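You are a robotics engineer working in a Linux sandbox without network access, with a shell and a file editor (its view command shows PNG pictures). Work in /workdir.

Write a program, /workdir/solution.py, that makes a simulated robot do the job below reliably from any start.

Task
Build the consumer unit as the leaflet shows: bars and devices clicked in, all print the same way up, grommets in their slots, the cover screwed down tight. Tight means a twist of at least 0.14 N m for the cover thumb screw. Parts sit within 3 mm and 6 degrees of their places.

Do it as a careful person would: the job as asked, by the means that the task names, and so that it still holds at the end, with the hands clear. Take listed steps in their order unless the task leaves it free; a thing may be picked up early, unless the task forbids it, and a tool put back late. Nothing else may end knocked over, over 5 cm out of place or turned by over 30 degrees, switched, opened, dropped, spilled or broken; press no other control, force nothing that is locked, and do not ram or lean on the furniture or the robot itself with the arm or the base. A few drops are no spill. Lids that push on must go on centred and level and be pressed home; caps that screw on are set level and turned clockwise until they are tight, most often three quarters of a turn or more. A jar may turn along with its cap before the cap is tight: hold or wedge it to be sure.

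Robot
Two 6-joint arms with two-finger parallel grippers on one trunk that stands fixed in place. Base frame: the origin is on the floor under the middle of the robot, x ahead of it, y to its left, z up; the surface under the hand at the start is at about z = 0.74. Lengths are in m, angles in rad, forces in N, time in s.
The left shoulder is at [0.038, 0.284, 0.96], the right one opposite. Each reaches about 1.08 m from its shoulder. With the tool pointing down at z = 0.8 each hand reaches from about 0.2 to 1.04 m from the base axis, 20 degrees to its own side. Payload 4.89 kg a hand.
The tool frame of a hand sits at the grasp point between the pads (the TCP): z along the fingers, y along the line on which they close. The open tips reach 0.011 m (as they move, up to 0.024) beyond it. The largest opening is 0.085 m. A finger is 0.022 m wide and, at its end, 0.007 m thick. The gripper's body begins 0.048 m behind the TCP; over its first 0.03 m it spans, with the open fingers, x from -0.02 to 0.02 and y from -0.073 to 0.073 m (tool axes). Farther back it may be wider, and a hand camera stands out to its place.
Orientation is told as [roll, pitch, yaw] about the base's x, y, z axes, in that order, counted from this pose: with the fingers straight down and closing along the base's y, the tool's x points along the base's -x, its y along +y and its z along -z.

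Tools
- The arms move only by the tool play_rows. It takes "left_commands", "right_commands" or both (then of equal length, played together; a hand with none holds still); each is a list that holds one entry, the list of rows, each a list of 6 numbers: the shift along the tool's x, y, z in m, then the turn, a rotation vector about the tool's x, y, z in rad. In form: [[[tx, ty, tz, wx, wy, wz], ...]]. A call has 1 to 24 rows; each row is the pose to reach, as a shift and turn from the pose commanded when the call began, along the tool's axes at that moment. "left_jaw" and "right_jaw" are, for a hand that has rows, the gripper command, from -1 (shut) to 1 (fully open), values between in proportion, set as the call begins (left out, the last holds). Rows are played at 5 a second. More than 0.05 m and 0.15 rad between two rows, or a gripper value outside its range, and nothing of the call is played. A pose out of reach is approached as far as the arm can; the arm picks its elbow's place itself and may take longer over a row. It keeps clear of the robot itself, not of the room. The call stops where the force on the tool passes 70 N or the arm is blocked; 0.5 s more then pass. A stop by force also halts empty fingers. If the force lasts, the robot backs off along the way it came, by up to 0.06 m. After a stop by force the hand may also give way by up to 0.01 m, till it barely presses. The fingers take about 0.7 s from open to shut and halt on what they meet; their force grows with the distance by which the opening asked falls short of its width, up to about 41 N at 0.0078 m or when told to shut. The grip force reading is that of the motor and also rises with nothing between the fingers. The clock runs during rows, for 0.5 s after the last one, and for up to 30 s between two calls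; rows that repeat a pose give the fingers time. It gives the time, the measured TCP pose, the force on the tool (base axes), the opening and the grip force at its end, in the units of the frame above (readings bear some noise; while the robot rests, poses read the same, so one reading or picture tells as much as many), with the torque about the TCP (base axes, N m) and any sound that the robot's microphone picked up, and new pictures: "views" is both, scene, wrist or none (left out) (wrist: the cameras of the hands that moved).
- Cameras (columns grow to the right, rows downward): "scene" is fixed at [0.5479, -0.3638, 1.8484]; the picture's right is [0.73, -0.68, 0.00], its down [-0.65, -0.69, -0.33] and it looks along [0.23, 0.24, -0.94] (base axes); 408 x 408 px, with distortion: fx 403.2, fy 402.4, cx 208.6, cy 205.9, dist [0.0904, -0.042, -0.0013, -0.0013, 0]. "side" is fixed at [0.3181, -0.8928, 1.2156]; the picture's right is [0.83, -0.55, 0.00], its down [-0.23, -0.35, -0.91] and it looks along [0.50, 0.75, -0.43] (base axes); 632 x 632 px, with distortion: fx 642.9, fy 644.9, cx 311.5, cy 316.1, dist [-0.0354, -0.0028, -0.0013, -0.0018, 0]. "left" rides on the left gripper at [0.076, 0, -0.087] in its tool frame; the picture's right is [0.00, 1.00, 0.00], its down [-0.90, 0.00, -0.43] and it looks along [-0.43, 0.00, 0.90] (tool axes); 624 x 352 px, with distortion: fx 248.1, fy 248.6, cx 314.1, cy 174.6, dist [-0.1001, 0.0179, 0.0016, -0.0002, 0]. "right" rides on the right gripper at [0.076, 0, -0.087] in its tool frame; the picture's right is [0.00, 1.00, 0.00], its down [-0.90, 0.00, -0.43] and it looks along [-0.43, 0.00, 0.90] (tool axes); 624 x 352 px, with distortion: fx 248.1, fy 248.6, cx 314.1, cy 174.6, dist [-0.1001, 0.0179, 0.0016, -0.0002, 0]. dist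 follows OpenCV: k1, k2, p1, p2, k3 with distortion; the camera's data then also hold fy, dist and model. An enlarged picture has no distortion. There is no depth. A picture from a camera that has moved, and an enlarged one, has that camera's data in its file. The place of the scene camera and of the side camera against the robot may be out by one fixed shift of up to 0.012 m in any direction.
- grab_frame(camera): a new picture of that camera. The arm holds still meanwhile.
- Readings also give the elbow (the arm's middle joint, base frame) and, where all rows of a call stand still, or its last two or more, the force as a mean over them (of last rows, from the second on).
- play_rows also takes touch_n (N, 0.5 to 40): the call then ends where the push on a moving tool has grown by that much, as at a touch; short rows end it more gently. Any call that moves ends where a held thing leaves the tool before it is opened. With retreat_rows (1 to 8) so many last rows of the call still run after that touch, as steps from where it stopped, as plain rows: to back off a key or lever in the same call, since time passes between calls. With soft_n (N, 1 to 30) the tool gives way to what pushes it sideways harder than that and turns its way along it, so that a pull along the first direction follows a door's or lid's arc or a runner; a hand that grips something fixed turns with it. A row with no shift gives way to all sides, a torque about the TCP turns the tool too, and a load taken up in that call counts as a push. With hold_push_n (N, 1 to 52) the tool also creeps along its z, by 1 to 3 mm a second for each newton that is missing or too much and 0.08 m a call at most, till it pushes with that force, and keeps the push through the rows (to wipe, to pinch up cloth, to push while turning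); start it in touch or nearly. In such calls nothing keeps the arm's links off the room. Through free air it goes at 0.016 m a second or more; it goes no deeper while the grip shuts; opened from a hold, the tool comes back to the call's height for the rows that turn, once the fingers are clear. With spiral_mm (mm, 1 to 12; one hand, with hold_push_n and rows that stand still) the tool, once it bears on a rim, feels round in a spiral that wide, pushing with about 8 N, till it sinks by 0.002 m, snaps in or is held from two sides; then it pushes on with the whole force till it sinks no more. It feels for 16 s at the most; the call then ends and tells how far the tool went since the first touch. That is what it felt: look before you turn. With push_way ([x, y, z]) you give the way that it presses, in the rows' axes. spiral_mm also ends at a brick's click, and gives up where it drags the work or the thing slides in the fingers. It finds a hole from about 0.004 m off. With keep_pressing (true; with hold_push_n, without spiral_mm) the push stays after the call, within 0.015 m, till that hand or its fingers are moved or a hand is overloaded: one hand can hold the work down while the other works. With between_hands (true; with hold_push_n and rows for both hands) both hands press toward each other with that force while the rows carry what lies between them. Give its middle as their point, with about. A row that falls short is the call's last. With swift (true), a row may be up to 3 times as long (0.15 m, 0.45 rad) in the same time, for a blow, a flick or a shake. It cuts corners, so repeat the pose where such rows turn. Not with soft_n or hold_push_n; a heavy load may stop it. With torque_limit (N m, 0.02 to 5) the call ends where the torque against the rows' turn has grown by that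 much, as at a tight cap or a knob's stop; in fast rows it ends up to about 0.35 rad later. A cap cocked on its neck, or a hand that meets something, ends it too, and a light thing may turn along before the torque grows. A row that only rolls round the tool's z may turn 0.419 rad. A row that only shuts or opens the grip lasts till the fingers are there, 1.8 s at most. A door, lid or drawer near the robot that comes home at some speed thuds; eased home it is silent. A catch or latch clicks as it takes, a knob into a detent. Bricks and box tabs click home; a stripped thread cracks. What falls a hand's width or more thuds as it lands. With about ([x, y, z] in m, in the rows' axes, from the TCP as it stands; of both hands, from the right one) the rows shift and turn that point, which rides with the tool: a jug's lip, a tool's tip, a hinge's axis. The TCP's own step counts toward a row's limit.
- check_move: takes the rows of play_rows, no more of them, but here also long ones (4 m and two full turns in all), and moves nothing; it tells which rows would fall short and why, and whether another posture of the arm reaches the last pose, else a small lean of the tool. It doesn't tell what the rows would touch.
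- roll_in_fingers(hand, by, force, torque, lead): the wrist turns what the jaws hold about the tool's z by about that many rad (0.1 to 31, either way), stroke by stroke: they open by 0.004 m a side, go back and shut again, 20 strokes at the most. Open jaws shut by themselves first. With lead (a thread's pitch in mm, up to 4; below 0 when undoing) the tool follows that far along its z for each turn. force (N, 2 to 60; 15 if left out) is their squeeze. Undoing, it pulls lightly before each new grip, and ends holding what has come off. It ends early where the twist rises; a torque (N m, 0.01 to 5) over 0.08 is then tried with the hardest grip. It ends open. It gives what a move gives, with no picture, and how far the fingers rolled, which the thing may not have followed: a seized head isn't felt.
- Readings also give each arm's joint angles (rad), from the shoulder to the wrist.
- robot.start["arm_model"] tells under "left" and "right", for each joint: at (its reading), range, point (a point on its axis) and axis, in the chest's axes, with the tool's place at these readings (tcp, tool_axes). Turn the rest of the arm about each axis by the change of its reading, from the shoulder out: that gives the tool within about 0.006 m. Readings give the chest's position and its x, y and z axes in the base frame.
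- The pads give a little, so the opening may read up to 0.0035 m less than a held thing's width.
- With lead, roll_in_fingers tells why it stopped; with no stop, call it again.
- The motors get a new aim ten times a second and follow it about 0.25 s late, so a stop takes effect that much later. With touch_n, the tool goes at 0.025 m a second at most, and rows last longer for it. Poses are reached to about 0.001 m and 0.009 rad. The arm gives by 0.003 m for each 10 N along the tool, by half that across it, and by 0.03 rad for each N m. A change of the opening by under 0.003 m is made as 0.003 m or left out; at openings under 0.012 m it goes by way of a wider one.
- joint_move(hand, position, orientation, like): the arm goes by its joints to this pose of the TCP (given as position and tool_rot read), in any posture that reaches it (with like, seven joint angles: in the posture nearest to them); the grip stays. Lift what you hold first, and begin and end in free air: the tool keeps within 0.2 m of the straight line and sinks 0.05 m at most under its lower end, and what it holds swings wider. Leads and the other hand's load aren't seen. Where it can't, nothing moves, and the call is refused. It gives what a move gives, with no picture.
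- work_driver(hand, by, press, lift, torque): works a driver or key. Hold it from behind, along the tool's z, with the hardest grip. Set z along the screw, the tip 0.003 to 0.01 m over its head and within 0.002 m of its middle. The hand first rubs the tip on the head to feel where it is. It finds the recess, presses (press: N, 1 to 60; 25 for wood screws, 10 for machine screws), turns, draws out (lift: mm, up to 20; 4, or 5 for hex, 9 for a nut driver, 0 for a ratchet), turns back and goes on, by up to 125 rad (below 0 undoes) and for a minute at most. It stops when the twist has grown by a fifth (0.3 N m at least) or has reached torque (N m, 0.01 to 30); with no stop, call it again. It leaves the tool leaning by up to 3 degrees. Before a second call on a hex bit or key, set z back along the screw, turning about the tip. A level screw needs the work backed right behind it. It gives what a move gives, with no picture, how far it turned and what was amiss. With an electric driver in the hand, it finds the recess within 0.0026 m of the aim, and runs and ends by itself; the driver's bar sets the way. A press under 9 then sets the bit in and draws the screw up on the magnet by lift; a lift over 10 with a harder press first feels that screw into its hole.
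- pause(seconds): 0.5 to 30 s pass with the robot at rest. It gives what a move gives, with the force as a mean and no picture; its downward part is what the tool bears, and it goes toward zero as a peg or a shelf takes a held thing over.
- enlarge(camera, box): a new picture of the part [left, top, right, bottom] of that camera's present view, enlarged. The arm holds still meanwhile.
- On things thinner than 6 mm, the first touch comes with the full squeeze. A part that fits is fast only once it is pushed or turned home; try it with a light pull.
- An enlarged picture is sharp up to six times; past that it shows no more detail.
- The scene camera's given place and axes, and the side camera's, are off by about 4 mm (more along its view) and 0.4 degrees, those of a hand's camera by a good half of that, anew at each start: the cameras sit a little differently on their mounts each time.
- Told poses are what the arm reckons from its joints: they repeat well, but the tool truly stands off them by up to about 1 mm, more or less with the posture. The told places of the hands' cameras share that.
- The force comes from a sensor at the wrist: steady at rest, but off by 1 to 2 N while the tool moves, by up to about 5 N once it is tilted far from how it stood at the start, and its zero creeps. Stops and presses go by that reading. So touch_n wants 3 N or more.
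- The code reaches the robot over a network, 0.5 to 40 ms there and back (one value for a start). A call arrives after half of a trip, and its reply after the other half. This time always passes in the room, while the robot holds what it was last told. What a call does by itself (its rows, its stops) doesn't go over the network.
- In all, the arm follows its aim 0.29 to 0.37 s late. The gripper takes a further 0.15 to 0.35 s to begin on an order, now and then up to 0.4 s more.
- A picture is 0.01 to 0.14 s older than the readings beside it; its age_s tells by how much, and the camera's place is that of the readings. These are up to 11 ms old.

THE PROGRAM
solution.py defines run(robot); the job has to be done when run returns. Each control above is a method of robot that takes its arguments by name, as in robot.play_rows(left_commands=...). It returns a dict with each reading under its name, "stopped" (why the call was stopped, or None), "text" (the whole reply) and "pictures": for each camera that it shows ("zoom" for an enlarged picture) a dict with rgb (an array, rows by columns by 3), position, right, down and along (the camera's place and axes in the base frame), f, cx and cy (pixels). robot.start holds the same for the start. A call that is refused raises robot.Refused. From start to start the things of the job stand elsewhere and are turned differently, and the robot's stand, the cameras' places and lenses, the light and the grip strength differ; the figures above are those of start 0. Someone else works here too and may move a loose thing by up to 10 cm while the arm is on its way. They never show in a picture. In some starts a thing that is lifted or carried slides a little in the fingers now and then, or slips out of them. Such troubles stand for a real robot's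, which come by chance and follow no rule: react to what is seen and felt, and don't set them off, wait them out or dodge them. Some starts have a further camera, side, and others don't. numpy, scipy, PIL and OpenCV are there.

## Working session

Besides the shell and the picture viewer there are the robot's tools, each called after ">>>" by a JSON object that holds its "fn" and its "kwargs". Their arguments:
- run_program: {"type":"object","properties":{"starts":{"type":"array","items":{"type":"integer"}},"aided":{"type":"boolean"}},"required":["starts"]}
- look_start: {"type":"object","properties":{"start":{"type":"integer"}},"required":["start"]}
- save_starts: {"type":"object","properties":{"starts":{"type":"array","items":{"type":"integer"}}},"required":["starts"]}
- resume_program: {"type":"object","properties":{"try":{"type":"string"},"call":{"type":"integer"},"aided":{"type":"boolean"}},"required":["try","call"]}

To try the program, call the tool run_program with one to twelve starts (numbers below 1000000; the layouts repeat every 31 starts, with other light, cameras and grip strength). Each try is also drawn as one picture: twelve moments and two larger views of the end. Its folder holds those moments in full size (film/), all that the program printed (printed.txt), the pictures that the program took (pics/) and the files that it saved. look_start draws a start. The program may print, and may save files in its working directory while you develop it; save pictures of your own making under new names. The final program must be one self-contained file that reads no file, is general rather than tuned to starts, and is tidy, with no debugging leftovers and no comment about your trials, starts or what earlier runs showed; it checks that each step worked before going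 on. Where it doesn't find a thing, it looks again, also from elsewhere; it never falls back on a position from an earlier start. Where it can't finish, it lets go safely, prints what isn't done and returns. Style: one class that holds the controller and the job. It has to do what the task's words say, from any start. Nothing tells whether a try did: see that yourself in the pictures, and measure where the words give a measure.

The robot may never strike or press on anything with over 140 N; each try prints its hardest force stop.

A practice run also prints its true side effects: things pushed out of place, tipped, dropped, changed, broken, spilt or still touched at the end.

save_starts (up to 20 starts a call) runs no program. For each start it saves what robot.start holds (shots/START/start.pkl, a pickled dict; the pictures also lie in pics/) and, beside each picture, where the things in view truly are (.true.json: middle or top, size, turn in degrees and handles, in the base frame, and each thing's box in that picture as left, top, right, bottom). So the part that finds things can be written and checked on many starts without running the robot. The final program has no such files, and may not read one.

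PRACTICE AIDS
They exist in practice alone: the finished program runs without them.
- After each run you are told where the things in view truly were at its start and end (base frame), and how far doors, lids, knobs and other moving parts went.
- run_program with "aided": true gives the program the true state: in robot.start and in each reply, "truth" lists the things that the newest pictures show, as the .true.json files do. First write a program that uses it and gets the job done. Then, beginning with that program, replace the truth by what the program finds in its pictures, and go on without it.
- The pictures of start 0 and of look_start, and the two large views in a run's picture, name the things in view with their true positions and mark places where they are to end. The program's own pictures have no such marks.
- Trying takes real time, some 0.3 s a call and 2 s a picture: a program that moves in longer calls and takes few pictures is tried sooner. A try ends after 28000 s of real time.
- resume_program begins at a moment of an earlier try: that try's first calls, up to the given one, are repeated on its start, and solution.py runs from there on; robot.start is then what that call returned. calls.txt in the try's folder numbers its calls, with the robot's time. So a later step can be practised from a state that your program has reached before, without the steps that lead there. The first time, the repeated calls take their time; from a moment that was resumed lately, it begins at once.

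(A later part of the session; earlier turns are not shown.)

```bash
            if reached[2:-2].all() and np.abs(np.diff(joints, axis=0)).max() < 0.3:
                ways.append((joints, 40 * bulge[2]))
    ways += [(swung - np.outer(arch * bow, [0, 1, 0, 1, 0, 0]), 30 * arch) for arch in (0, 0.06, 0.12, 0.2, 0.3, 0.45)]
    best = Record(cost=np.inf)
    for joints, cost in ways:
        tools = arm_chain(hand, joints)[0]
        turns = Rotation.from_matrix(tools[1:, :3, :3] @ tools[:-1, :3, :3].transpose(0, 2, 1)).magnitude()
        rows = np.maximum(np.linalg.norm(np.diff(tools[:, :3, 3], axis=0), axis=1) / 0.043, turns / 0.13) + 1e-6
        if len(load) > 1:
            cost += rows @ (0.15 + under(risk, CELL, tools[1:, :3, 3]))
        if cost < best.cost:
            kept = np.minimum(clearance(hand, joints, width, land), margins_kept(land, spread(tools, load)) - 1)
            cost += 10 * CROWDING[kept.clip(0)].clip(0, 100).sum()
            best = Record(cost=cost, joints=joints, rows=np.r_[0, rows.cumsum()]) if cost < best.cost else best
    steps = np.linspace(0, best.rows[-1], int(best.rows[-1]) + 2)[1:]
    return list(arm_chain(hand, np.stack([np.interp(steps, best.rows, angles) for angles in best.joints.T], axis=1))[0])
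'''))
E
cat > src/h_job.py <<'E'
# ---------------------------------------------------------------- the job

SURVEY = {"left": [(0.66, 0.56), (0.66, 0.3), (0.66, 0.05), (0.86, 0.05), (0.86, 0.3), (0.86, 0.54), (0.98, 0.4)],
          "right": [(0.65, -0.45), (0.65, -0.2), (0.84, -0.05), (0.84, -0.27), (0.84, -0.48), (0.98, -0.44), (0.98, -0.22)]}
PARK = {hand: pose((0.42, SIDE[hand] * 0.55, 1.03), POINT_DOWN) for hand in HANDS}
WIDE_BOX = [104, 0, 524, 236]
FIXTURES = ("leaflet", "case", "stand")
IN_FINGERS = np.array([2 * MM, 0.7 * MM, 2 * MM, 0.01, 0.05, 0.01])
NEAR_CAMERA = (np.eye(3), np.array([6 * MM, 6 * MM, 1.5 * MM, 0.004, 0.004, 0.05]))
IN_HOLE = (np.eye(3), np.array([0.3 * MM, 0.3 * MM, 4 * MM, 0.01, 0.01, 0.01]))
LEAD_INS = {"cover": 0.04, "grommet": 0.033, "screw": 0.016}
STAND_DROP, GROMMET_DROP, THREAD_LENGTH = 0.007, 0.013, 0.005
PITCH, TIGHT = 0.8, 0.2
UPRIGHT_REACH = 0.897


def nearest_hand(place):
    return min(HANDS, key=lambda hand: np.linalg.norm((place - arm_base(hand))[:2]))


def middle(part):
    return carried(part.frame, part.kind.model.centre)


class Assembler:
    """Drives both arms, keeps track of every part, and works through the leaflet.

    A step that does not go as expected raises RuntimeError; the job then looks again and tries anew.
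    """

    def __init__(self, robot):
        self.robot = robot
        self.lenses = {hand: robot.start["pictures"][hand] for hand in HANDS}
        self.mounts = {hand: np.eye(4) for hand in HANDS}
        self.wood = dict.fromkeys(HANDS, 110.0)
        self.parts, self.lost, self.seated = [], [], frozenset()
        self.bench, self.held, self.surveys = None, None, 0
        self.snapped, self.unsure = False, True
        self.read(robot.start)

    # ------------------------------------------------------------ moving

    def read(self, reply):
        self.tools = {hand: pose(reply[hand + "_position"],
                                 Rotation.from_euler("xyz", reply[hand + "_tool_rot"]).as_matrix() @ POINT_DOWN)
                      for hand in HANDS}
        self.widths = {hand: reply[hand + "_width"] for hand in HANDS}
        self.snapped |= "snap" in str(reply.get("heard"))
        if self.held:
            hand, part = self.held.hand, self.held.part
            part.frame = self.tools[hand] @ inverse(self.held.grip)
            if abs(self.widths[hand] - self.held.width) > 2.5 * MM or "left the tool" in str(reply["stopped"]):
                raise RuntimeError(f"the {part.name} slipped in the fingers")
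        return reply

    def follow(self, hand, path, opening=None, **limits):
        """Play tool poses, one to a row. Returns why the arm stopped early, or None."""
        aim = self.tools[hand]
        if opening is not None:
            limits[hand + "_jaw"] = float(np.clip(2 * opening / OPEN - 1, -1, 1))
        for first in range(0, len(path), 24):
            rows = [step_of(inverse(aim) @ tool).tolist() for tool in path[first:first + 24]]
            stopped = self.read(self.robot.play_rows(**{hand + "_commands": [rows]}, **limits))["stopped"]
            if stopped:
                return stopped
            aim = path[first + len(rows) - 1]
        return None

    def line(self, hand, target, stride=0.04, **limits):
        """Move straight to a pose."""
        step = step_of(inverse(self.tools[hand]) @ target)
        count = int(max(np.linalg.norm(step[:3]) / stride, np.linalg.norm(step[3:]) / 0.12)) + 1
        path = [self.tools[hand] @ pose_of(step * (row + 1) / count) for row in range(count)]
        return self.follow(hand, path + [target], **limits)

    def feel(self, hand, target, stride=0.005):
        """Move straight to a pose, but only as far as a touch. Returns the distance that is left."""
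        for _ in range(3):
            before = self.tools[hand]
            if not self.line(hand, target, stride, touch_n=4) or gap(before, self.tools[hand])[0] < 1.5 * MM:
                break
        return gap(self.tools[hand], target)[0]

    def set_jaws(self, hand, opening):
        self.follow(hand, [self.tools[hand]], opening)

    def push_down(self, hand, force):
        way = (self.tools[hand][:3, :3].T @ -UP).tolist()
        return self.follow(hand, [self.tools[hand]] * 5, hold_push_n=force, push_way=way)

    def rise(self, hand):
        """Go straight up, if the hand is down among the things on the table."""
        if self.tools[hand][2, 3] < TABLE + LIFT + 0.025:
            self.line(hand, shifted(self.tools[hand], LIFT * UP), 0.02)

    def travel(self, hand, target, opening=None):
        """Swing one hand through free air to a pose, with the other one out of the way."""
        for other in HANDS:
            if other != hand and gap(self.tools[other], PARK[other])[0] > 0.05:
                self.swing(other, PARK[other])
        self.swing(hand, target, opening)

    def swing(self, hand, target, opening=None):
        part = self.held.part if self.held and self.held.hand == hand else None
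        load = carried(inverse(self.held.grip), part.kind.model.edges[:, :3]) if part else np.zeros((1, 3))
        path = route(hand, self.tools[hand], target, self.widths[hand], load, terrain(self.others(part)), self.bench)
        stopped = self.follow(hand, path + [target], opening)
        distance, angle = gap(self.tools[hand], target)
        if stopped or distance > 0.015 or angle > 0.1:
            raise RuntimeError(f"the {hand} arm did not get through: {stopped or 'it fell short'}")

    # ------------------------------------------------------------ seeing

    def named(self, name):
        return [part for part in self.parts if part.name == name]

    def first(self, name):
        if not self.named(name):
            raise RuntimeError(f"the {name} is not found")
        return self.named(name)[0]

    def others(self, left_out=None):
        return outlines([part for part in self.parts if part is not left_out])

    def missing(self, name):
        return KINDS[name].count - len(self.named(name)) - sum(SEATS[index][0] == name for index in self.seated)

    def add(self, name, frame):
        kind = unit_kind(self.seated) if name == "case" else KINDS[name]
        self.parts.append(Record(name=name, kind=kind, frame=frame, shunned=[]))

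    def look(self, hand, points=None):
        """An undistorted picture from a hand's camera, enlarged on these points."""
        box, lens = WIDE_BOX, self.lenses[hand]
        if points is not None:
            camera = Record(pose=self.tools[hand] @ CAMERA, focal=lens["f"], centre=(lens["cx"], lens["cy"]))
            pixels, size = project(camera, points)[0], np.array(lens["rgb"].shape[1::-1])
            low = np.clip(pixels.min(axis=0) - 30, 0, size - 100)
            box = np.r_[low, np.clip(pixels.max(axis=0) + 30, low + 100, size)].astype(int).tolist()
        picture = self.robot.enlarge(camera=hand, box=box)["pictures"]["zoom"]
        axes = Rotation.from_matrix(np.column_stack([picture[key] for key in ("right", "down", "along")])).as_matrix()
        told, image = pose(picture["position"], axes), cv2.GaussianBlur(picture["rgb"].astype(np.float32), (0, 0), 0.7)
        labels, wood = colour_labels(image, self.wood[hand])
        return Record(hand=hand, image=image, labels=labels, wood=wood, told=told, pose=told @ self.mounts[hand],
                      focal=picture["f"], centre=np.array([picture["cx"], picture["cy"]]),
                      blinds=[(hand_outline(round(self.widths[hand] / MM)), told @ inverse(CAMERA))])

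    def look_from(self, hand, eye, target):
        self.travel(hand, viewpoint(hand, eye, target, self.tools[hand]), OPEN)
        return self.look(hand)

    def survey(self):
        """Look over the whole table, each time from other places; keep what is still there and find the rest."""
        views, aside = [], turn("z", 140 * self.surveys) @ [-0.06 if self.surveys else -0.02, 0, 0]
        for hand in HANDS:
            views += [self.look_from(hand, np.array([*spot, TABLE + 0.37]) + aside, np.array([*spot, TABLE]))
                      for spot in SURVEY[hand]]
            self.wood[hand] = np.median([view.wood for view in views if view.hand == hand])
        fresh, self.surveys = self.bench is None, self.surveys + 1
        if fresh:
            self.bench = bench_map(views)
        for part in [part for part in self.parts if part.name != "leaflet" and self.confirm(part, views) < 0.6]:
            self.parts = [other for other in self.parts if other is not part]
            self.lost.append(part)
        for name in filter(self.missing, KINDS):
            kind = unit_kind(self.seated) if name == "case" else KINDS[name]
            for frame in find(kind, self.missing(name), views, self.others(), self.bench):
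                self.add(name, frame)
            if fresh and name == "leaflet":
                self.bench[terrain(self.others())[::3, ::3, -1] > TABLE + 0.01] = 0
            if fresh and name in ("isolator", "blank", "screw"):
                calibrate([part for part in self.parts if part.name != "leaflet"], views, self.mounts, (4, 3, 2, 1.5, 1))
                for part in self.parts if name != "screw" else ():
                    self.confirm(part, views)
        self.lost = [part for part in self.lost if part.name not in FIXTURES and not self.hunt(part, views)]

    def hunt(self, lost, views):
        """Look closely about the place where a part was last seen, unless it is found for sure. True if it is found."""
        name, around = lost.name, np.array([*middle(lost)[:2], TABLE + 0.02])
        doubtful = None
        if not self.missing(name):
            score, index = min((self.confirm(part, views), index) for index, part in enumerate(self.parts) if part.name == name)
            if score > 0.6 - 0.08 * (name == "screw"):
                return True
            doubtful = self.parts.pop(index)
        hand, size = nearest_hand(around), lost.kind.model.radius
        views = [self.look_from(hand, around + turn("z", 90 * side + 35 * self.surveys) @ [0.09, 0, 0.22 + size], around)
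                 for side in range(4)]
        found = [settle(doubtful.kind, doubtful.frame, views, self.others())] if doubtful else []
        for width in (0.03, 0.06, 0.04):
            found.append(search(name, around, width, views, self.others()))
            score, frame = max(found, key=lambda entry: entry[0])
            if score > 0.62:
                break
        if score > 0.48 or doubtful:
            self.add(name, frame if score > 0.48 else doubtful.frame)
        return not self.missing(name) or score > 0.48

    def confirm(self, part, views):
        """Fit a resting part's pose anew. Returns how well the pictures bear it out."""
        score, frame = settle(part.kind, part.frame, views, self.others(part))
        if score > 0.42:
            part.frame = frame
        return score

    def measure_holder(self, holder, view):
        """The pose of the case or the stand as this picture shows it, with its height as the camera has it."""
        model, things = holder.kind.model, self.others(holder)
        frame = fit(model, holder.frame, [view], things, NEAR_CAMERA)
        support, count = edge_support(model, frame, [view], things)
        if count > 30 and support < 0.45:
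            raise RuntimeError(f"the {holder.name} is not where it was")
        holder.frame = level(frame)
        return frame

    def measure_held(self, view):
        """Fit how the part sits in the fingers; it may have slid, or prove to be the other way round."""
        part, tool = self.held.part, self.tools[self.held.hand]
        model, things = part.kind.model, self.others(part)
        slides = [np.zeros(6)] + [side * step for step in np.diag([7 * MM, 0, 7 * MM, 0, 0.2, 0])[[0, 2, 4]] for side in (-1, 1)]
        frames = [fit(model, tool @ pose_of(slide) @ inverse(self.held.grip), [view], things, (tool[:3, :3], IN_FINGERS))
                  for slide in slides]
        frames += [frame @ HALF_TURN for frame in frames if part.kind.handed]
        best = np.argmax([belief(model, frame, [view], things) - 0.06 * (index > 0) for index, frame in enumerate(frames)])
        part.frame, self.held.grip = frames[best], inverse(frames[best]) @ tool
        if best >= len(slides):
            raise RuntimeError(f"the {part.name} is the other way round")

    # ------------------------------------------------------------ handling

    def grasp(self, move):
        """Shut the fingers on a part as planned. False if it lies otherwise than was thought."""
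        hand, part = move.hand, move.part
        twin, planned = inverse(part.frame) @ move.start, move.start @ move.grip
        self.travel(hand, shifted(planned, LIFT * UP), move.width + PLAY)
        corners = carried(part.frame, part.kind.model.corners)
        for height in (np.clip(corners[:, 2].max() + 0.035 - planned[2, 3], 0.02, LIFT), 0.0):
            if self.confirm(part, [self.look(hand, corners)]) < 0.42:
                part.shunned.append(planned)
                raise RuntimeError(f"the {part.name} is not where it was")
            distance, angle = gap(part.frame @ twin, move.start)
            if distance > 5 * MM or angle > 0.15:
                self.rise(hand)
                return False
            target = shifted(part.frame @ twin @ move.grip, height * UP)
            self.line(hand, pose((*target[:2, 3], self.tools[hand][2, 3]), target[:3, :3]))
            if self.feel(hand, target) > 2.5 * MM:
                part.shunned.append(planned)
                raise RuntimeError(f"the fingers met something on their way to the {part.name}")
        self.set_jaws(hand, 0.0)
        if abs(self.widths[hand] - move.width) > 2 * MM:
            part.shunned.append(planned)
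            raise RuntimeError(f"the fingers did not get hold of the {part.name}")
        return True

    def release(self, hand):
        self.held = None
        self.set_jaws(hand, self.widths[hand] + PLAY)
        self.line(hand, shifted(self.tools[hand], LIFT * UP), 0.015)

    def set_down(self, frame):
        """Put the held part on the table, or a screw into a hole of the stand."""
        hand, part = self.held.hand, self.held.part
        if part.name == "screw" and frame[2, 2] > 0.9:
            stand = self.first("stand")
            self.lower_into(stand, inverse(stand.frame) @ frame)
            frame = shifted(frame, -STAND_DROP * UP)
        else:
            self.travel(hand, shifted(frame @ self.held.grip, LIFT * UP))
            self.measure_held(self.look(hand, carried(part.frame, part.kind.model.corners)))
            target = frame @ self.held.grip
            self.line(hand, shifted(target, LIFT * UP))
            if self.feel(hand, shifted(target, 5 * MM * UP)) < 2.5 * MM:
                self.feel(hand, shifted(target, -1.5 * MM * UP), 2 * MM)
        self.release(hand)
        part.frame = frame

    def aim(self, holder, seat):
        """Measure the held part and its seat in one picture. Returns the tool pose that brings them together."""
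        hand, part = self.held.hand, self.held.part
        around = carried(holder.frame @ seat, np.array(list(product((-0.05, 0.05), (-0.05, 0.05), (0, 0.03)))))
        view = self.look(hand, np.vstack([carried(part.frame, part.kind.model.corners), around]))
        self.measure_held(view)
        frame = self.measure_holder(holder, view)
        return pose((frame @ seat)[:3, 3], (holder.frame @ seat)[:3, :3]) @ self.held.grip

    def lower_into(self, holder, seat):
        """Bring the held part over its seat and lower it till it rests in it."""
        hand, part = self.held.hand, self.held.part
        aside, near = holder.frame[:3, 0] * MM * (part.name in dict(WAYS)), LEAD_INS.get(part.name, 0.012)
        self.travel(hand, shifted(holder.frame @ seat @ self.held.grip, LIFT * UP))
        target = self.aim(holder, seat)
        self.line(hand, shifted(target, LIFT * UP + 2 * aside))
        if self.feel(hand, shifted(target, near * UP + 2 * aside)) > 2.5 * MM:
            part.shunned.append(target)
            raise RuntimeError(f"the {part.name} met something over its seat")
        for nudge in ((0, 0), (0, 0), (1, 0), (0, 1), (0, -1), (-1, 0)):
            target = shifted(self.aim(holder, seat), 0.2 * aside + holder.frame[:3, :2] @ nudge * MM)
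            self.feel(hand, shifted(target, near * UP), 2 * MM)
            self.feel(hand, shifted(target, -3 * MM * UP), 2 * MM)
            if self.tools[hand][2, 3] < target[2, 3] + 3.5 * MM:
                return
            self.line(hand, shifted(target, near * UP + aside), 0.01)
        part.shunned.append(target)
        raise RuntimeError(f"the {part.name} does not go into its seat")

    def push_home(self, hand, kind):
        """Push down, ever harder if the part has to click, and ease off again."""
        for force in (20, 30, 38, 45) if kind.snaps else (8,):
            if kind.snaps and self.snapped or self.push_down(hand, force):
                break
        self.push_down(hand, 2)

    def press(self, hand, part):
        """Press a part that stands in its seat home with shut fingers."""
        above, axes = self.tools[hand], self.tools[hand][:3, :3]
        edge = np.array([-0.011 * np.clip(10 * axes[2, 0], -1, 1), 0, tip_reach(0.0)])
        target = pose(carried(part.frame, np.array(part.kind.top) * MM) - axes @ edge, axes)
        self.line(hand, shifted(target, 0.03 * UP), opening=0.0)
        self.feel(hand, shifted(target, -0.02 * UP), 3 * MM)
        self.push_home(hand, part.kind)
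        self.line(hand, above, 0.015)
        self.set_jaws(hand, 0.06)

    def misfit(self, hand, part, seat):
        """How far, and by what angle, a part stands off its seat in the case."""
        case, model = self.first("case"), part.kind.model
        view = self.look(hand, carried(part.frame, model.corners + np.sign(model.corners - model.centre) * [0.03, 0.03, 0]))
        place = self.measure_holder(case, view) @ seat
        score, frame = settle(part.kind, part.frame, [view], self.others(part), ANY_WAY)
        if score < 0.35:
            raise RuntimeError(f"the {part.name} is not seen in its seat")
        part.frame = case.frame @ seat @ inverse(place) @ frame
        return gap(place @ pose(model.centre), frame @ pose(model.centre))

    def mark_seated(self, part, index):
        self.seated |= {index}
        self.parts = [other for other in self.parts if other is not part]
        self.first("case").kind = unit_kind(self.seated)

    def seat_part(self, move, index):
        """Put the held part into its seat in the case, and check that it is home."""
        hand, part, case = move.hand, move.part, self.first("case")
        self.snapped = False
        self.lower_into(case, inverse(case.frame) @ move.goal @ move.twin)
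        if not move.short:
            self.push_home(hand, part.kind)
        if part.name == "screw":
            self.held = None
            self.mark_seated(part, index)
            self.roll(hand, 3 * np.pi)
            return self.rise(hand)
        self.release(hand)
        for attempt in range(3):
            distance, angle = self.misfit(hand, part, SEATS[index][1] @ move.twin)
            slack = 2 if self.snapped else 0 if part.kind.snaps else 1
            if distance < 2.5 * MM * slack and angle < 0.08 * slack:
                return self.mark_seated(part, index)
            if attempt < 2 and part.kind.top and angle < 0.2:
                self.press(hand, part)
        raise RuntimeError(f"the {part.name} is not home in its seat")

    def roll(self, hand, angle):
        """Turn a screw clockwise in the fingers. True if it got tight."""
        reply = self.read(self.robot.roll_in_fingers(hand=hand, by=angle, torque=TIGHT, lead=PITCH))
        return "rose to the torque" in str(reply["stopped"])

    # ------------------------------------------------------------ the leaflet's steps

    def stops(self, part, land):
        """The poses in which a part may be set down."""
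        holes = [shifted(stand.frame @ hole, STAND_DROP * UP) for stand in self.named("stand") for hole in STAND_HOLES]
        holes = [hole for hole in holes if part.name == "screw" and under(land, MM, hole[:3, 3])[0] < hole[2, 3]]
        return np.array(holes + list(table_stops(part.kind, land, self.bench))).reshape(-1, 4, 4)

    def move_to_seat(self, part, seat):
        land = terrain(self.others(part))
        goal = shifted(self.first("case").frame @ seat, THREAD_LENGTH * UP * (part.name == "screw"))
        goals = [(goal, 0)] + [(shifted(goal, GROMMET_DROP * UP), 5)] * (part.name == "grommet")
        move = plan(part, goals, land, lambda: self.stops(part, land))
        if move:
            move.short = move.goal is not goal
        return move

    def move_aside(self, parts, place):
        """A move that takes the first of these parts that can be taken away from a place."""
        for part in parts:
            land = terrain(self.others(part))
            frames = self.stops(part, land)
            move = plan(part, [], land, lambda: frames[np.linalg.norm(frames[:, :2, 3] - place[:2], axis=1) > 0.17])
            if move:
                return move
        return None

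    def neighbours(self, part, within):
        """The loose parts near this one, the nearest first."""
        def distance(other):
            return np.linalg.norm((middle(other) - middle(part))[:2])

        return sorted((other for other in self.parts if other is not part and other.name not in FIXTURES
                       and distance(other) < within), key=distance)

    def carry_out(self, move, index=None):
        if self.grasp(move):
            self.held = move
            self.line(move.hand, shifted(self.tools[move.hand], LIFT * UP), 0.02)
            if move.final:
                self.seat_part(move, index)
            else:
                self.set_down(move.goal @ move.twin)

    def advance(self, index):
        """Make one move towards filling a seat. True once it is filled."""
        if index in self.seated:
            return True
        (name, seat), case = SEATS[index], self.first("case")
        self.first(name)
        strays = [part for part in self.neighbours(case, 0.2)
                  if (np.abs(carried(inverse(case.frame), middle(part))[:2]) < case.kind.model.corners[-1, :2]).all()]
        move = self.move_aside([part for part in strays if part.name != name], middle(case))
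        if not move:
            wanted = [part for part in strays if part.name == name] or self.named(name)
            move = min(filter(None, (self.move_to_seat(part, seat) for part in wanted)), key=lambda entry: entry.cost, default=None)
            move = move or self.move_aside(self.neighbours(wanted[0], 0.17), middle(wanted[0]))
        if not move:
            raise RuntimeError(f"there is no way to take the {name}")
        self.carry_out(move, index)
        return index in self.seated

    def draw_case_near(self, index):
        """Slide the case towards where an upright hand reaches both of its posts. True once it is there."""
        case = self.first("case")
        rim, free = carried(case.frame, KINDS["case"].model.edges[:, :3]), terrain(self.others(case))

        def suits(shift, spare):
            places = carried(shifted(case.frame, shift), np.array([(x, y, 0) for x, y in POSTS]) * MM)
            reaches = [np.linalg.norm((place - arm_base(nearest_hand(place)))[:2]) for place in places]
            cover_reach = np.linalg.norm((case.frame[:3, 3] + shift - arm_base("left"))[:2]) - 0.02
            return max(*reaches, cover_reach) < UPRIGHT_REACH - spare

        if suits(np.zeros(3), 0):
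            return True
        shifts = sorted((np.array([x, y, 0]) * 0.01 for x in range(-16, 3) for y in range(-20, 21)), key=np.linalg.norm)
        shift = next((shift for shift in shifts if suits(shift, 0.008) and all(
            under(free, MM, rim + share * shift)[:, 0].max() < TABLE + 2 * MM for share in (0.3, 0.6, 1))), None)
        if shift is None:
            move = self.move_aside([part for part in self.neighbours(case, 0.3) if part.name != "cover"], middle(case))
            if not move:
                raise RuntimeError("there is no room to slide the case")
            return self.carry_out(move)
        grips, empty = grip_table("case"), Record(name="case", kind=KINDS["case"], shunned=case.shunned)
        land = terrain(self.others(case) + [(KINDS[name].model, case.frame @ seat) for name, seat in SEATS[:index]])
        costs = grip_costs(empty, [case.frame], land)[0][0] + grip_costs(empty, [shifted(case.frame, shift)])[0][0]
        lever = np.cross((case.frame @ grips.tools)[:, :3, 3] - case.frame[:3, 3], unit(shift))[:, 2]
        h, g = np.unravel_index((costs + grips.weakness + (lever / 0.025) ** 2).argmin(), costs.shape)
        move = Record(part=case, hand=HANDS[h], start=case.frame, grip=grips.tools[g], width=grips.widths[g])
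        if self.grasp(move):
            self.line(move.hand, shifted(self.tools[move.hand], shift), 0.005)
            case.frame = level(self.tools[move.hand] @ inverse(move.grip))
            self.release(move.hand)
            self.measure_holder(case, self.look(move.hand))
        return False

    def tighten(self, index):
        """Turn a screw that stands in its post till it is down and tight. True if it is."""
        case, seat, model = self.first("case"), SEATS[index][1], KINDS["screw"].model
        hand, tight = nearest_hand((case.frame @ seat)[:3, 3]), False
        self.travel(hand, pose((case.frame @ seat)[:3, 3] + 0.07 * UP, self.upright(hand, case.frame @ seat)), 0.02 + PLAY)
        for _ in range(8):
            view = self.look(hand)
            place = self.measure_holder(case, view) @ seat
            things = [(unit_kind(self.seated - {index}).model, case.frame)]
            frame = fit(model, shifted(place, THREAD_LENGTH / 2 * UP), [view], things, IN_HOLE)
            proud = np.clip(frame[2, 3] - place[2, 3], 0, THREAD_LENGTH)
            if tight and proud < 2.5 * MM:
                break
            target = pose(place[:3, 3] + (proud + 4 * MM + tip_reach(0.02)) * UP, self.upright(hand, place))
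            self.line(hand, pose((*target[:2, 3], self.tools[hand][2, 3]), target[:3, :3]), opening=0.02 + PLAY)
            if self.feel(hand, target) > 2.5 * MM:
                raise RuntimeError("the fingers met something on their way to the screw")
            tight = self.roll(hand, 6 * np.pi)
            self.line(hand, shifted(self.tools[hand], 0.03 * UP), 0.015)
        else:
            raise RuntimeError("the screw does not get tight")
        self.line(hand, shifted(self.tools[hand], 0.06 * UP))
        return True

    def upright(self, hand, frame):
        """The axes of a hand that points straight down at a place, with its wrist in the middle of its range."""
        away = frame[:3, 3] - arm_base(hand)
        return turn("z", np.degrees(np.arctan2(away[1], away[0]))) @ POINT_DOWN

    def recover(self):
        """Put down what is still between the fingers, and get both hands clear."""
        move, self.held = self.held, None
        if move:
            self.set_jaws(move.hand, 0.0)
        if move and self.widths[move.hand] > 4 * MM and not hasattr(move, "rescued"):
            self.held, move.width, move.rescued = move, self.widths[move.hand], True
            self.line(move.hand, shifted(self.tools[move.hand], max(TABLE + 0.13 - middle(move.part)[2], 0) * UP), 0.02)
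            land = terrain(self.others(move.part))
            frames = (np.vstack([self.stops(move.part, land), move.start[None]])[:, None] @ move.part.kind.twins).reshape(-1, 4, 4)
            costs = posture_costs(move.hand, frames @ move.grip, np.full(len(frames), move.width), land, [])
            self.set_down(frames[costs.argmin()] if costs.min() < np.inf else move.start)
        for hand in HANDS:
            self.set_jaws(hand, self.widths[hand] + PLAY)
            self.rise(hand)

    def persist(self, step, index):
        """Repeat a step till it is done, and look again after each trouble. False if it cannot be done."""
        for _ in range(20):
            try:
                if self.unsure:
                    self.recover()
                    self.survey()
                    self.unsure = False
                if step(index):
                    return True
            except (RuntimeError, self.robot.Refused) as trouble:
                print(f"Looking again: {trouble}.")
                self.unsure = True
        return False

    def withdraw(self, index):
        self.recover()
        for hand in HANDS:
            self.swing(hand, PARK[hand])
        return True

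    def build(self):
        for index, (name, _) in enumerate(SEATS):
            steps = [self.draw_case_near] * (name == "cover") + [self.advance] + [self.tighten] * (name == "screw")
            if not all(self.persist(step, index) for step in steps):
                print(f"Not done: the {name} and all that follows it.")
                break
        self.unsure = False
        self.persist(self.withdraw, None)


def run(robot):
    Assembler(robot).build()
E
python3 - <<'E'
import sys; sys.path.insert(0,'dev')
from ed import edit
edit('src/a_geometry.py',('def step_of','''def level(frame):
    """The nearest pose that stands upright on the table."""
    return pose((*frame[:2, 3], TABLE), turn("z", np.degrees(np.arctan2(frame[1, 0], frame[0, 0]))))


def step_of'''))
edit('src/e_finding.py',('    middle = pose(carried(frame, model.faces','    pivot = pose(carried(frame, model.faces'),('[middle @ pose(rotation=turn("z", yaw)) @ inverse(middle)','[pivot @ pose(rotation=turn("z", yaw)) @ inverse(pivot)'))
edit('src/g_planning.py',('            middle = carried(pose(tip','            patch = carried(pose(tip'),('norm(middle[:2])','norm(patch[:2])'))
E
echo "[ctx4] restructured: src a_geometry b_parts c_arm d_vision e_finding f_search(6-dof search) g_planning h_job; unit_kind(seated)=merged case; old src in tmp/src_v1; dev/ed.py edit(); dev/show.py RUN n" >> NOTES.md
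```

```text
(no output)
```

```bash
cd /workdir; ls; wc -l src/*.py dev/*.py; cat src/a_geometry.py src/b_parts.py
```

```text
dev
pics
runs
shots
show_true.py
solution.py
src
start0
tmp
   200 src/a_geometry.py
   158 src/b_parts.py
    83 src/c_arm.py
   153 src/d_vision.py
   206 src/e_finding.py
   100 src/f_search.py
   197 src/g_planning.py
   541 src/h_job.py
    17 dev/build.py
    22 dev/data.py
    86 dev/debug.py
    77 dev/dims.py
     8 dev/dims2.py
    43 dev/dims3.py
     8 dev/ed.py
    24 dev/exp.py
    46 dev/exp_base.py
    29 dev/exp_screw.py
    24 dev/kin0.py
     6 dev/lab.py
    48 dev/lib0.py
    36 dev/lib1.py
     7 dev/lib2.py
    13 dev/mont.py
    17 dev/rect.py
    24 dev/scene.py
    16 dev/show.py
    25 dev/t_belief.py
    20 dev/t_find.py
    30 dev/t_plan.py
    16 dev/t_rect.py
    24 dev/vis.py
  2304 total
"""Builds the consumer unit of the leaflet with two arms and their hand cameras.

Every part has a small model of convex solids. The hand cameras survey the table, colour proposes
where each part lies, and a fit of the model's edges gives its pose. A planner finds a grip that
suits both the pick and the seat, by way of the table or the screw stand where a part has to be
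turned or handed to the other arm. Parts are measured again in the fingers, pressed home and checked.
"""
from functools import lru_cache
from itertools import combinations, product
from types import SimpleNamespace as Record

import cv2
import numpy as np
from scipy.spatial import ConvexHull, KDTree
from scipy.spatial.transform import Rotation

MM = 0.001
TABLE = 0.74
HANDS = ("left", "right")
SIDE = {"left": 1.0, "right": -1.0}
UP = np.array([0.0, 0.0, 1.0])
POINT_DOWN = np.diag([-1.0, 1.0, -1.0])
TONES = ("wood", "light", "white", "grey", "dark", "knurled", "neutral", "pale", "brass", "yellow", "red", "blue", "green")


# ---------------------------------------------------------------- poses

def turn(axis, degrees):
    """Rotation matrix about the x, y or z axis."""
    return Rotation.from_euler(axis, degrees, degrees=True).as_matrix()


def pose(position=(0, 0, 0), rotation=np.eye(3)):
    out = np.eye(4)
    out[:3, :3], out[:3, 3] = rotation, position
    return out


def inverse(frame):
    return pose(-frame[:3, :3].T @ frame[:3, 3], frame[:3, :3].T)


def carried(frame, points):
    """Points of a frame, told in its parent frame."""
    return np.asarray(points) @ frame[:3, :3].T + frame[:3, 3]


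def shifted(frame, step):
    return pose(frame[:3, 3] + step, frame[:3, :3])


def level(frame):
    """The nearest pose that stands upright on the table."""
    return pose((*frame[:2, 3], TABLE), turn("z", np.degrees(np.arctan2(frame[1, 0], frame[0, 0]))))


def step_of(frame):
    """A pose as a shift and a rotation vector."""
    return np.r_[frame[:3, 3], Rotation.from_matrix(frame[:3, :3]).as_rotvec()]


def pose_of(step):
    return pose(step[:3], Rotation.from_rotvec(step[3:]).as_matrix())


def gap(first, second):
    """Distance and angle between two poses."""
    step = step_of(inverse(first) @ second)
    return np.linalg.norm(step[:3]), np.linalg.norm(step[3:])


def unit(vector):
    return vector / np.maximum(np.linalg.norm(vector, axis=-1, keepdims=True), 1e-12)


# ---------------------------------------------------------------- solids (given in mm)

def solid(points, tone, smooth=False):
    points = np.array(points, float) * MM
    equations = ConvexHull(points).equations
    _, first = np.unique(equations.round(6) + 0.0, axis=0, return_index=True)
    return Record(points=points, planes=equations[first], tone=tone, smooth=smooth)


def box(x, y, z, tone):
    return solid(list(product(x, y, z)), tone)


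def tapered(x, y, levels, tone):
    """Stacked rectangles (z, half x, half y) about one upright axis."""
    return solid([(x + i * a, y + j * b, z) for z, a, b in levels for i in (-1, 1) for j in (-1, 1)], tone)


def drum(x, y, levels, tone, sides=20):
    """Stacked circles (z, radius) about one upright axis."""
    angles = np.arange(sides) * 2 * np.pi / sides
    return solid([(x + r * np.cos(a), y + r * np.sin(a), z) for z, r in levels for a in angles], tone, True)


def bulk(solids):
    """Convex solids taken as one thing that takes up room and hides what lies behind it."""
    most = max(len(s.planes) for s in solids)
    bounds = np.array([[s.points.min(axis=0) for s in solids], [s.points.max(axis=0) for s in solids]])
    low, high = bounds[0].min(axis=0), bounds[1].max(axis=0)
    return Record(solids=solids, bounds=bounds, tones=np.array([TONES.index(s.tone) for s in solids]),
                  planes=np.array([s.planes[np.minimum(np.arange(most), len(s.planes) - 1)] for s in solids]),
                  corners=np.array(list(product(*zip(low, high)))), centre=(low + high) / 2,
                  radius=np.linalg.norm(high - low) / 2)


def inside(model, points):
    """For each point and solid of a model, whether the point lies in it."""
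    within = ((points[:, None] > model.bounds[0]) & (points[:, None] < model.bounds[1])).all(axis=2)
    point, index = np.nonzero(within)
    planes = model.planes[index]
    within[point, index] = (np.einsum("mpk,mk->mp", planes[..., :3], points[point]) + planes[..., 3] < 0).all(axis=1)
    return within


def cast(origins, rays, things):
    """How far each ray runs till it meets one of the things (model, pose), and the tone that it meets."""
    distances, tones = np.full(len(rays), np.inf), np.zeros(len(rays), int)
    origins = np.broadcast_to(origins, rays.shape)
    for model, frame in things:
        offset = carried(frame, model.centre) - origins
        along = np.maximum((offset * rays).sum(axis=1, keepdims=True), 0)
        near = np.flatnonzero(np.linalg.norm(offset - along * rays, axis=1) < model.radius)
        if not len(near):
            continue
        start, way = carried(inverse(frame), origins[near]), rays[near] @ frame[:3, :3] + 1e-9
        enter, leave = 0, np.inf
        for axis in range(3):
            low, high = (model.bounds[:, None, :, axis] - start[:, axis, None]) / way[:, axis, None]
            enter, leave = np.maximum(enter, np.minimum(low, high)), np.minimum(leave, np.maximum(low, high))
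        ray, index = np.nonzero(leave > enter)
        planes = model.planes[index]
        slope = np.einsum("mpk,mk->mp", planes[..., :3], way[ray]) + 1e-12
        cut = -(np.einsum("mpk,mk->mp", planes[..., :3], start[ray]) + planes[..., 3] + 0.08 * MM) / slope
        enter = np.where(slope < 0, cut, 0).max(axis=1).clip(0)
        enter[np.where(slope > 0, cut, np.inf).min(axis=1) <= enter] = np.inf
        np.minimum.at(distances, near[ray], enter)
        first = (enter == distances[near[ray]]) & (enter < np.inf)
        tones[near[ray[first]]] = model.tones[index[first]]
    return distances, tones


def hidden(points, eye, things):
    """Which points one of the things hides from the eye."""
    return cast(points, unit(eye - points), things)[0] < np.inf


def edge_samples(solids, spacing):
    """Points along the edges that can show: rows of place, direction, both face normals, roundness."""
    rows = []
    for index, s in enumerate(solids):
        touches = np.abs(s.points @ s.planes[:, :3].T + s.planes[:, 3]) < 1e-7
        for a, b in combinations(range(len(s.planes)), 2):
            ends = s.points[touches[:, a] & touches[:, b]]
            if len(ends) != 2:
                continue
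            length = np.linalg.norm(ends[1] - ends[0])
            first, second = s.planes[a, :3], s.planes[b, :3]
            if length < (0.4 if s.smooth else 2.5) * MM:
                continue
            count = max(1, round(length / spacing))
            for t in (np.arange(count) + 0.5) / count:
                rows.append(np.r_[ends[0] + t * (ends[1] - ends[0]), (ends[1] - ends[0]) / length,
                                  first, second, s.smooth and first @ second > 0.8, index])
    rows = np.array(rows)
    model, own, filled, alike = bulk(solids), rows[:, 13].astype(int), [], []
    for i, j in ((1, -1), (-1, 1), (1, 1)):
        hit = inside(model, rows[:, :3] + 0.1 * MM * (i * rows[:, 6:9] + j * rows[:, 9:12]))
        filled.append(hit.any(axis=1))
        alike.append((hit & (model.tones == model.tones[own, None])).any(axis=1))
    count = np.sum(filled, axis=0)
    seam = (count == 1) & np.any(alike, axis=0)
    return rows[(count < 3) & ~seam]


def face_samples(solids, spacing):
    """Points on the bare faces, with their normals and tones."""
    rng = np.random.default_rng(0)
    points, normals, tones = [], [], []
    for s in solids:
        hull = ConvexHull(s.points)
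        corners = s.points[hull.simplices]
        areas = np.linalg.norm(np.cross(corners[:, 1] - corners[:, 0], corners[:, 2] - corners[:, 0]), axis=1)
        chosen = rng.choice(len(areas), int(hull.area / spacing ** 2) + 1, p=areas / areas.sum())
        points.append(np.einsum("mc,mck->mk", rng.dirichlet(np.ones(3), len(chosen)), corners[chosen]))
        normals.append(hull.equations[chosen, :3])
        tones += [TONES.index(s.tone)] * len(chosen)
    points, normals = np.vstack(points), np.vstack(normals)
    bare = ~inside(bulk(solids), points + 0.1 * MM * normals).any(axis=1)
    return Record(points=points[bare], normals=normals[bare], tones=np.array(tones)[bare])


def shape(solids, spacing=2.5):
    """The model of a part: its bulk, with samples of its edges and faces."""
    return Record(**vars(bulk(solids)), edges=edge_samples(solids, spacing * MM),
                  faces=face_samples(solids, 1.4 * spacing * MM))
# ---------------------------------------------------------------- the parts (mm)

HALF_TURN = pose(rotation=turn("z", 180))
UPRIGHT = [np.eye(3)]
WAYS = [("isolator", -90), ("RCD", -54), ("red breaker", -27), ("yellow breaker", -9), ("blue breaker", 9),
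        ("blue breaker", 27), ("green breaker", 45), ("green breaker", 63), ("blank", 81), ("blank", 99)]
POSTS = [(-112, -64), (112, 64)]


def case_shape():
    teeth = [(-135, -72.3), (-47.7, -12.3), (12.3, 47.7), (72.3, 135)]
    body = [box((-135, 135), (-90, 90), (0, 4), "neutral"), box((-135, 135), (87, 90), (0, 54), "white"),
            box((-135, 135), (-90, -87), (0, 30), "white"), box((-116, 116), (-17.3, 17.3), (10.4, 11.4), "pale")]
    body += [box((s * 132, s * 135), (-90, 90), (0, 54), "white") for s in (-1, 1)]
    body += [box(span, (-90, -87), (30, 54), "white") for span in teeth]
    body += [box((x - 31.4, x + 31.4), (51.7, 72.3), (4, 28), "dark") for x in (-50, 40)]
    body += [drum(x, y, [(4, 8), (54, 8)], "brass", 12) for x, y in POSTS]
    details = [drum(x, y, [(54, 3.7), (54.2, 3.7)], "dark", 12) for x, y in POSTS]
    details += [box((x - 7.5, x + 7.5), (-3, 3), (11.4, 11.6), "dark") for x in range(-100, 101, 25)]
    details += [box((-110, 110), (s * 20, s * 40), (4, 6), "dark") for s in (-1, 1)]
    return shape(body + details + [box((-108, 108), (-47, -41.5), (4, 4.3), "brass")], 5)


def cover_shape():
    body = [box((-135, 135), (s * 23.2, s * 90), (8, 10.5), "white") for s in (-1, 1)]
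    body += [box((s * 109.2, s * 135), (-23.2, 23.2), (8, 10.5), "white") for s in (-1, 1)]
    body += [box((-112.5, 112.5), (s * 23.2, s * 26.6), (10.5, 23), "white") for s in (-1, 1)]
    body += [box((s * 109.2, s * 112.5), (-23.2, 23.2), (10.5, 23), "white") for s in (-1, 1)]
    body += [box((s * 122, s * 130), (t * 77, t * 85), (0, 8), "white") for s in (-1, 1) for t in (-1, 1)]
    details = [drum(x, y, [(10.5, 3.3), (10.7, 3.3)], "dark", 12) for x, y in POSTS]
    details += [solid([(x, y, z) for x, y in ((-107.3, 43), (-73, 43), (-90.2, 73)) for z in (10.5, 10.7)], "yellow")]
    details += [box(span, (-37, -32), (10.5, 10.7), tone) for span, tone in (
        ((-108, -72), "dark"), ((-36, -18), "red"), ((0, 36), "blue"), ((36, 72), "green"))]
    return shape(body + details, 5)


def device_shape(half, tone, toggle):
    body = [tapered(0, 0, [(6.6, half - 1.6, 40), (9.3, half, 40), (46, half, 40)], tone),
            tapered(0, 0, [(46, half, 22.5), (64.6, half, 22.5), (66, half - 0.9, 21.1)], tone)]
    body += [tapered(0, y, [(0, half - 2.7, 9.8), (1.2, half - 1.5, 11), (6.6, half - 1.5, 11)], "white")
             for y in (-29, 29)]
    if not toggle:
        return shape(body)
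    profile = [(-11.5, 66), (-4.5, 66), (-16.2, 73.7), (-11.1, 73.7)]
    body.append(solid([(s * (half - 3), y, z) for s in (-1, 1) for y, z in profile], toggle))
    terminals = [drum(x, y, [(46, 3.8), (46.2, 3.8)], "pale", 10) for x in np.arange(8.75 - half, half, 18) for y in (-31, 31)]
    return shape(body + terminals + [box((1.3 - half, half - 1.3), (6.5, 17.6), (66, 66.2), "pale"),
                                     box((3 - half, half - 3), (-16, 1), (66, 66.2), "dark")])


def pinch(axis, width, middle, angles, depths, shifts=((0, 0, 0),), rolls=(0, 180)):
    """Grips that close along one axis of a part: (finger tips' place, tool axes, width).

    The fingers come from above at angle 0 and turn about the closing axis; their tips pass the middle by a depth.
    """
    level = {"x": turn("z", 90), "y": np.eye(3), "z": turn("x", 90)}[axis] @ POINT_DOWN
    turned = [turn(axis, angle) @ level @ turn("z", roll) for angle in angles for roll in rolls]
    return [((np.add(middle, shift) + depth * axes[:, 2]) * MM, axes, width * MM)
            for axes in turned for depth in depths for shift in shifts]


def kind(model, pinches=(), rests=UPRIGHT, odd_rests=(), count=1, twins=1, handed=False, top=None, snaps=False):
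    """What is known of one sort of part.

    It rests on the table in one of its rests or, after a fall, in an odd one. Its twins are the turns about
    its z that leave it as it was; a handed part only looks much the same after half a turn. Its top is
    where a finger may press it home.
    """
    def on_table(rest):
        return pose((0, 0, TABLE - min((s.points @ rest[2]).min() for s in model.solids)), rest)

    return Record(model=model, pinches=pinches, count=count, handed=handed, top=top, snaps=snaps,
                  rests=[on_table(rest) for rest in rests], odd_rests=[on_table(rest) for rest in odd_rests],
                  twins=np.array([pose(rotation=turn("z", 360 * k / twins)) for k in range(twins)]))


def device_kind(ways, tone, toggle, count=1):
    half, around = 9 * ways - 0.25, range(0, 360, 15)
    shifts = [(x, 0, 0) for x in (-9, -6, -4.5, -3, 0, 3, 4.5, 6, 9)]
    grips = pinch("y", 45, (0, 0, 57), range(-45, 46, 15), (-1, 0.5, 2, 5, 7.5, 9), shifts)
    grips += pinch("y", 45, (0, 0, 61), (-105, -90, -75, -60, 60, 75, 90, 105), (0, 3, 6), shifts[1::3])
    grips += pinch("x", 2 * half, (0, 0, 38), around, (-14, -6, 2))
    grips += pinch("z", 46, (0, 0, 23), around, (1, 5), [(0, -37, 0), (0, 37, 0)])
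    return kind(device_shape(half, tone, toggle), grips, UPRIGHT + [turn("y", 90), turn("y", -90)],
                [turn("x", 90), turn("x", -90)], count, 1 if toggle else 2, bool(toggle),
                (0, 11 if toggle else 0, 66), True)


def bar_kind(tone):
    model = shape([tapered(0, 0, [(0, 27, 6), (1, 28, 7), (21, 28, 7)], tone),
                   box((-25, 25), (-3.4, 3.4), (21, 24.6), "brass")], spacing=2)
    shifts = [(0, y, z) for y in (-3, 0, 3) for z in (0, 3)]
    grips = pinch("x", 56, (0, 0, 13), range(0, 360, 15), (-1, 1, 3, 5), shifts, rolls=[0])
    grips += pinch("y", 14, (0, 0, 13), range(0, 360, 15), (-2, 1, 4), rolls=[0])
    grips += pinch("z", 24.6, (0, 0, 12.3), range(0, 180, 15), (-2, 1, 4))
    return kind(model, grips, UPRIGHT + [turn("x", 90)], [turn("x", 180), turn("y", 90)], twins=2,
                top=(0, 0, 24.6), snaps=True)


def grommet_kind():
    model = shape([box((-16, 16), (s * 2.1, s * 6.1), (0, 28), "dark") for s in (-1, 1)]
                  + [box((-11.7, 11.7), (-2.1, 2.1), (4, 28), "dark")], spacing=2)
    shifts = [(0, y, z) for y in (-3, 0, 3) for z in (0, 6)]
    grips = pinch("y", 12.4, (0, 0, 16), range(0, 360, 15), (-3, 1, 5), rolls=[0])
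    grips += pinch("x", 32, (0, 0, 16), range(0, 360, 15), (-6, -3, 0, 4), shifts, rolls=[0])
    return kind(model, grips, UPRIGHT, [turn("x", 90), turn("x", 180), turn("y", 90)], count=3, twins=2,
                top=(0, 0, 28))


def screw_kind():
    model = shape([drum(0, 0, [(0, 10), (12, 10)], "knurled"), drum(0, 0, [(-14, 2.2), (0, 2.2)], "pale", 8)], spacing=1.5)
    grips = pinch("y", 20, (0, 0, 6), range(0, 181, 15), (-1.5, 0, 2, 3.5))
    return kind(model, grips, [turn("y", 90)], [turn("y", 180)], count=2, twins=24)


def stand_shape():
    marks = [drum(s * x, 0, [(18, 3.6), (18.2, 3.6)], tone, 12) for s in (-1, 1) for x, tone in ((25, "dark"), (44, "pale"))]
    return shape([box((-51, 51), (-14, 14), (0, 18), "light")] + marks, 2)


def wall_grips():
    tilts, depth = range(-45, 46, 15), (4,)
    return (pinch("y", 3, (0, 0, 44), tilts, depth, [(x, y, 0) for x in (-90, -30, 30, 90) for y in (-88.5, 88.5)])
            + pinch("x", 3, (0, 0, 44), tilts, depth, [(x, y, 0) for x in (-133.5, 133.5) for y in (-34, 0, 34)]))


KINDS = {
    "leaflet": kind(shape([box((-210, 210), (0, 3), (z, z + 75.5), "pale") for z in np.arange(4) * 75.5], spacing=12),
                    rests=[turn("x", -24.3)]),
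    "case": kind(case_shape(), wall_grips(), handed=True),
    "cover": kind(cover_shape(), pinch("y", 53.3, (0, 0, 18), range(-45, 46, 15), (-1, 1.5, 4, 6),
                                       [(x, 0, 0) for x in (-15, 0, 15)]), handed=True),
    "isolator": device_kind(2, "dark", "red"),
    "RCD": device_kind(2, "white", "dark"),
    "red breaker": device_kind(1, "red", "dark"),
    "yellow breaker": device_kind(1, "yellow", "dark"),
    "blue breaker": device_kind(1, "blue", "dark", 2),
    "green breaker": device_kind(1, "green", "dark", 2),
    "blank": device_kind(1, "grey", None, 2),
    "blue bar": bar_kind("blue"),
    "green bar": bar_kind("green"),
    "stand": kind(stand_shape(), twins=2),
    "grommet": grommet_kind(),
    "screw": screw_kind(),
}

SEATS = [(name, pose(np.array(place) * MM)) for name, place in (
    [("blue bar", (-50, 62, 22)), ("green bar", (40, 62, 22))] + [("grommet", (x, -88.5, 26)) for x in (-60, 0, 60)]
    + [(name, (x, 0, 6)) for name, x in WAYS] + [("cover", (0, 0, 46))] + [("screw", (x, y, 56.5)) for x, y in POSTS])]
STAND_HOLES = [pose((x * MM, 0, 18 * MM)) for x in (-25, 25)]


@lru_cache(maxsize=None)
def unit_kind(seated):
    """The case as one thing with the parts that sit in it, given as indices into SEATS."""
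    members = [("case", np.eye(4))] + [SEATS[index] for index in sorted(seated)]
    return kind(shape([solid(carried(seat, s.points) / MM, s.tone, s.smooth)
                       for name, seat in members for s in KINDS[name].model.solids], 5), handed=True)
```

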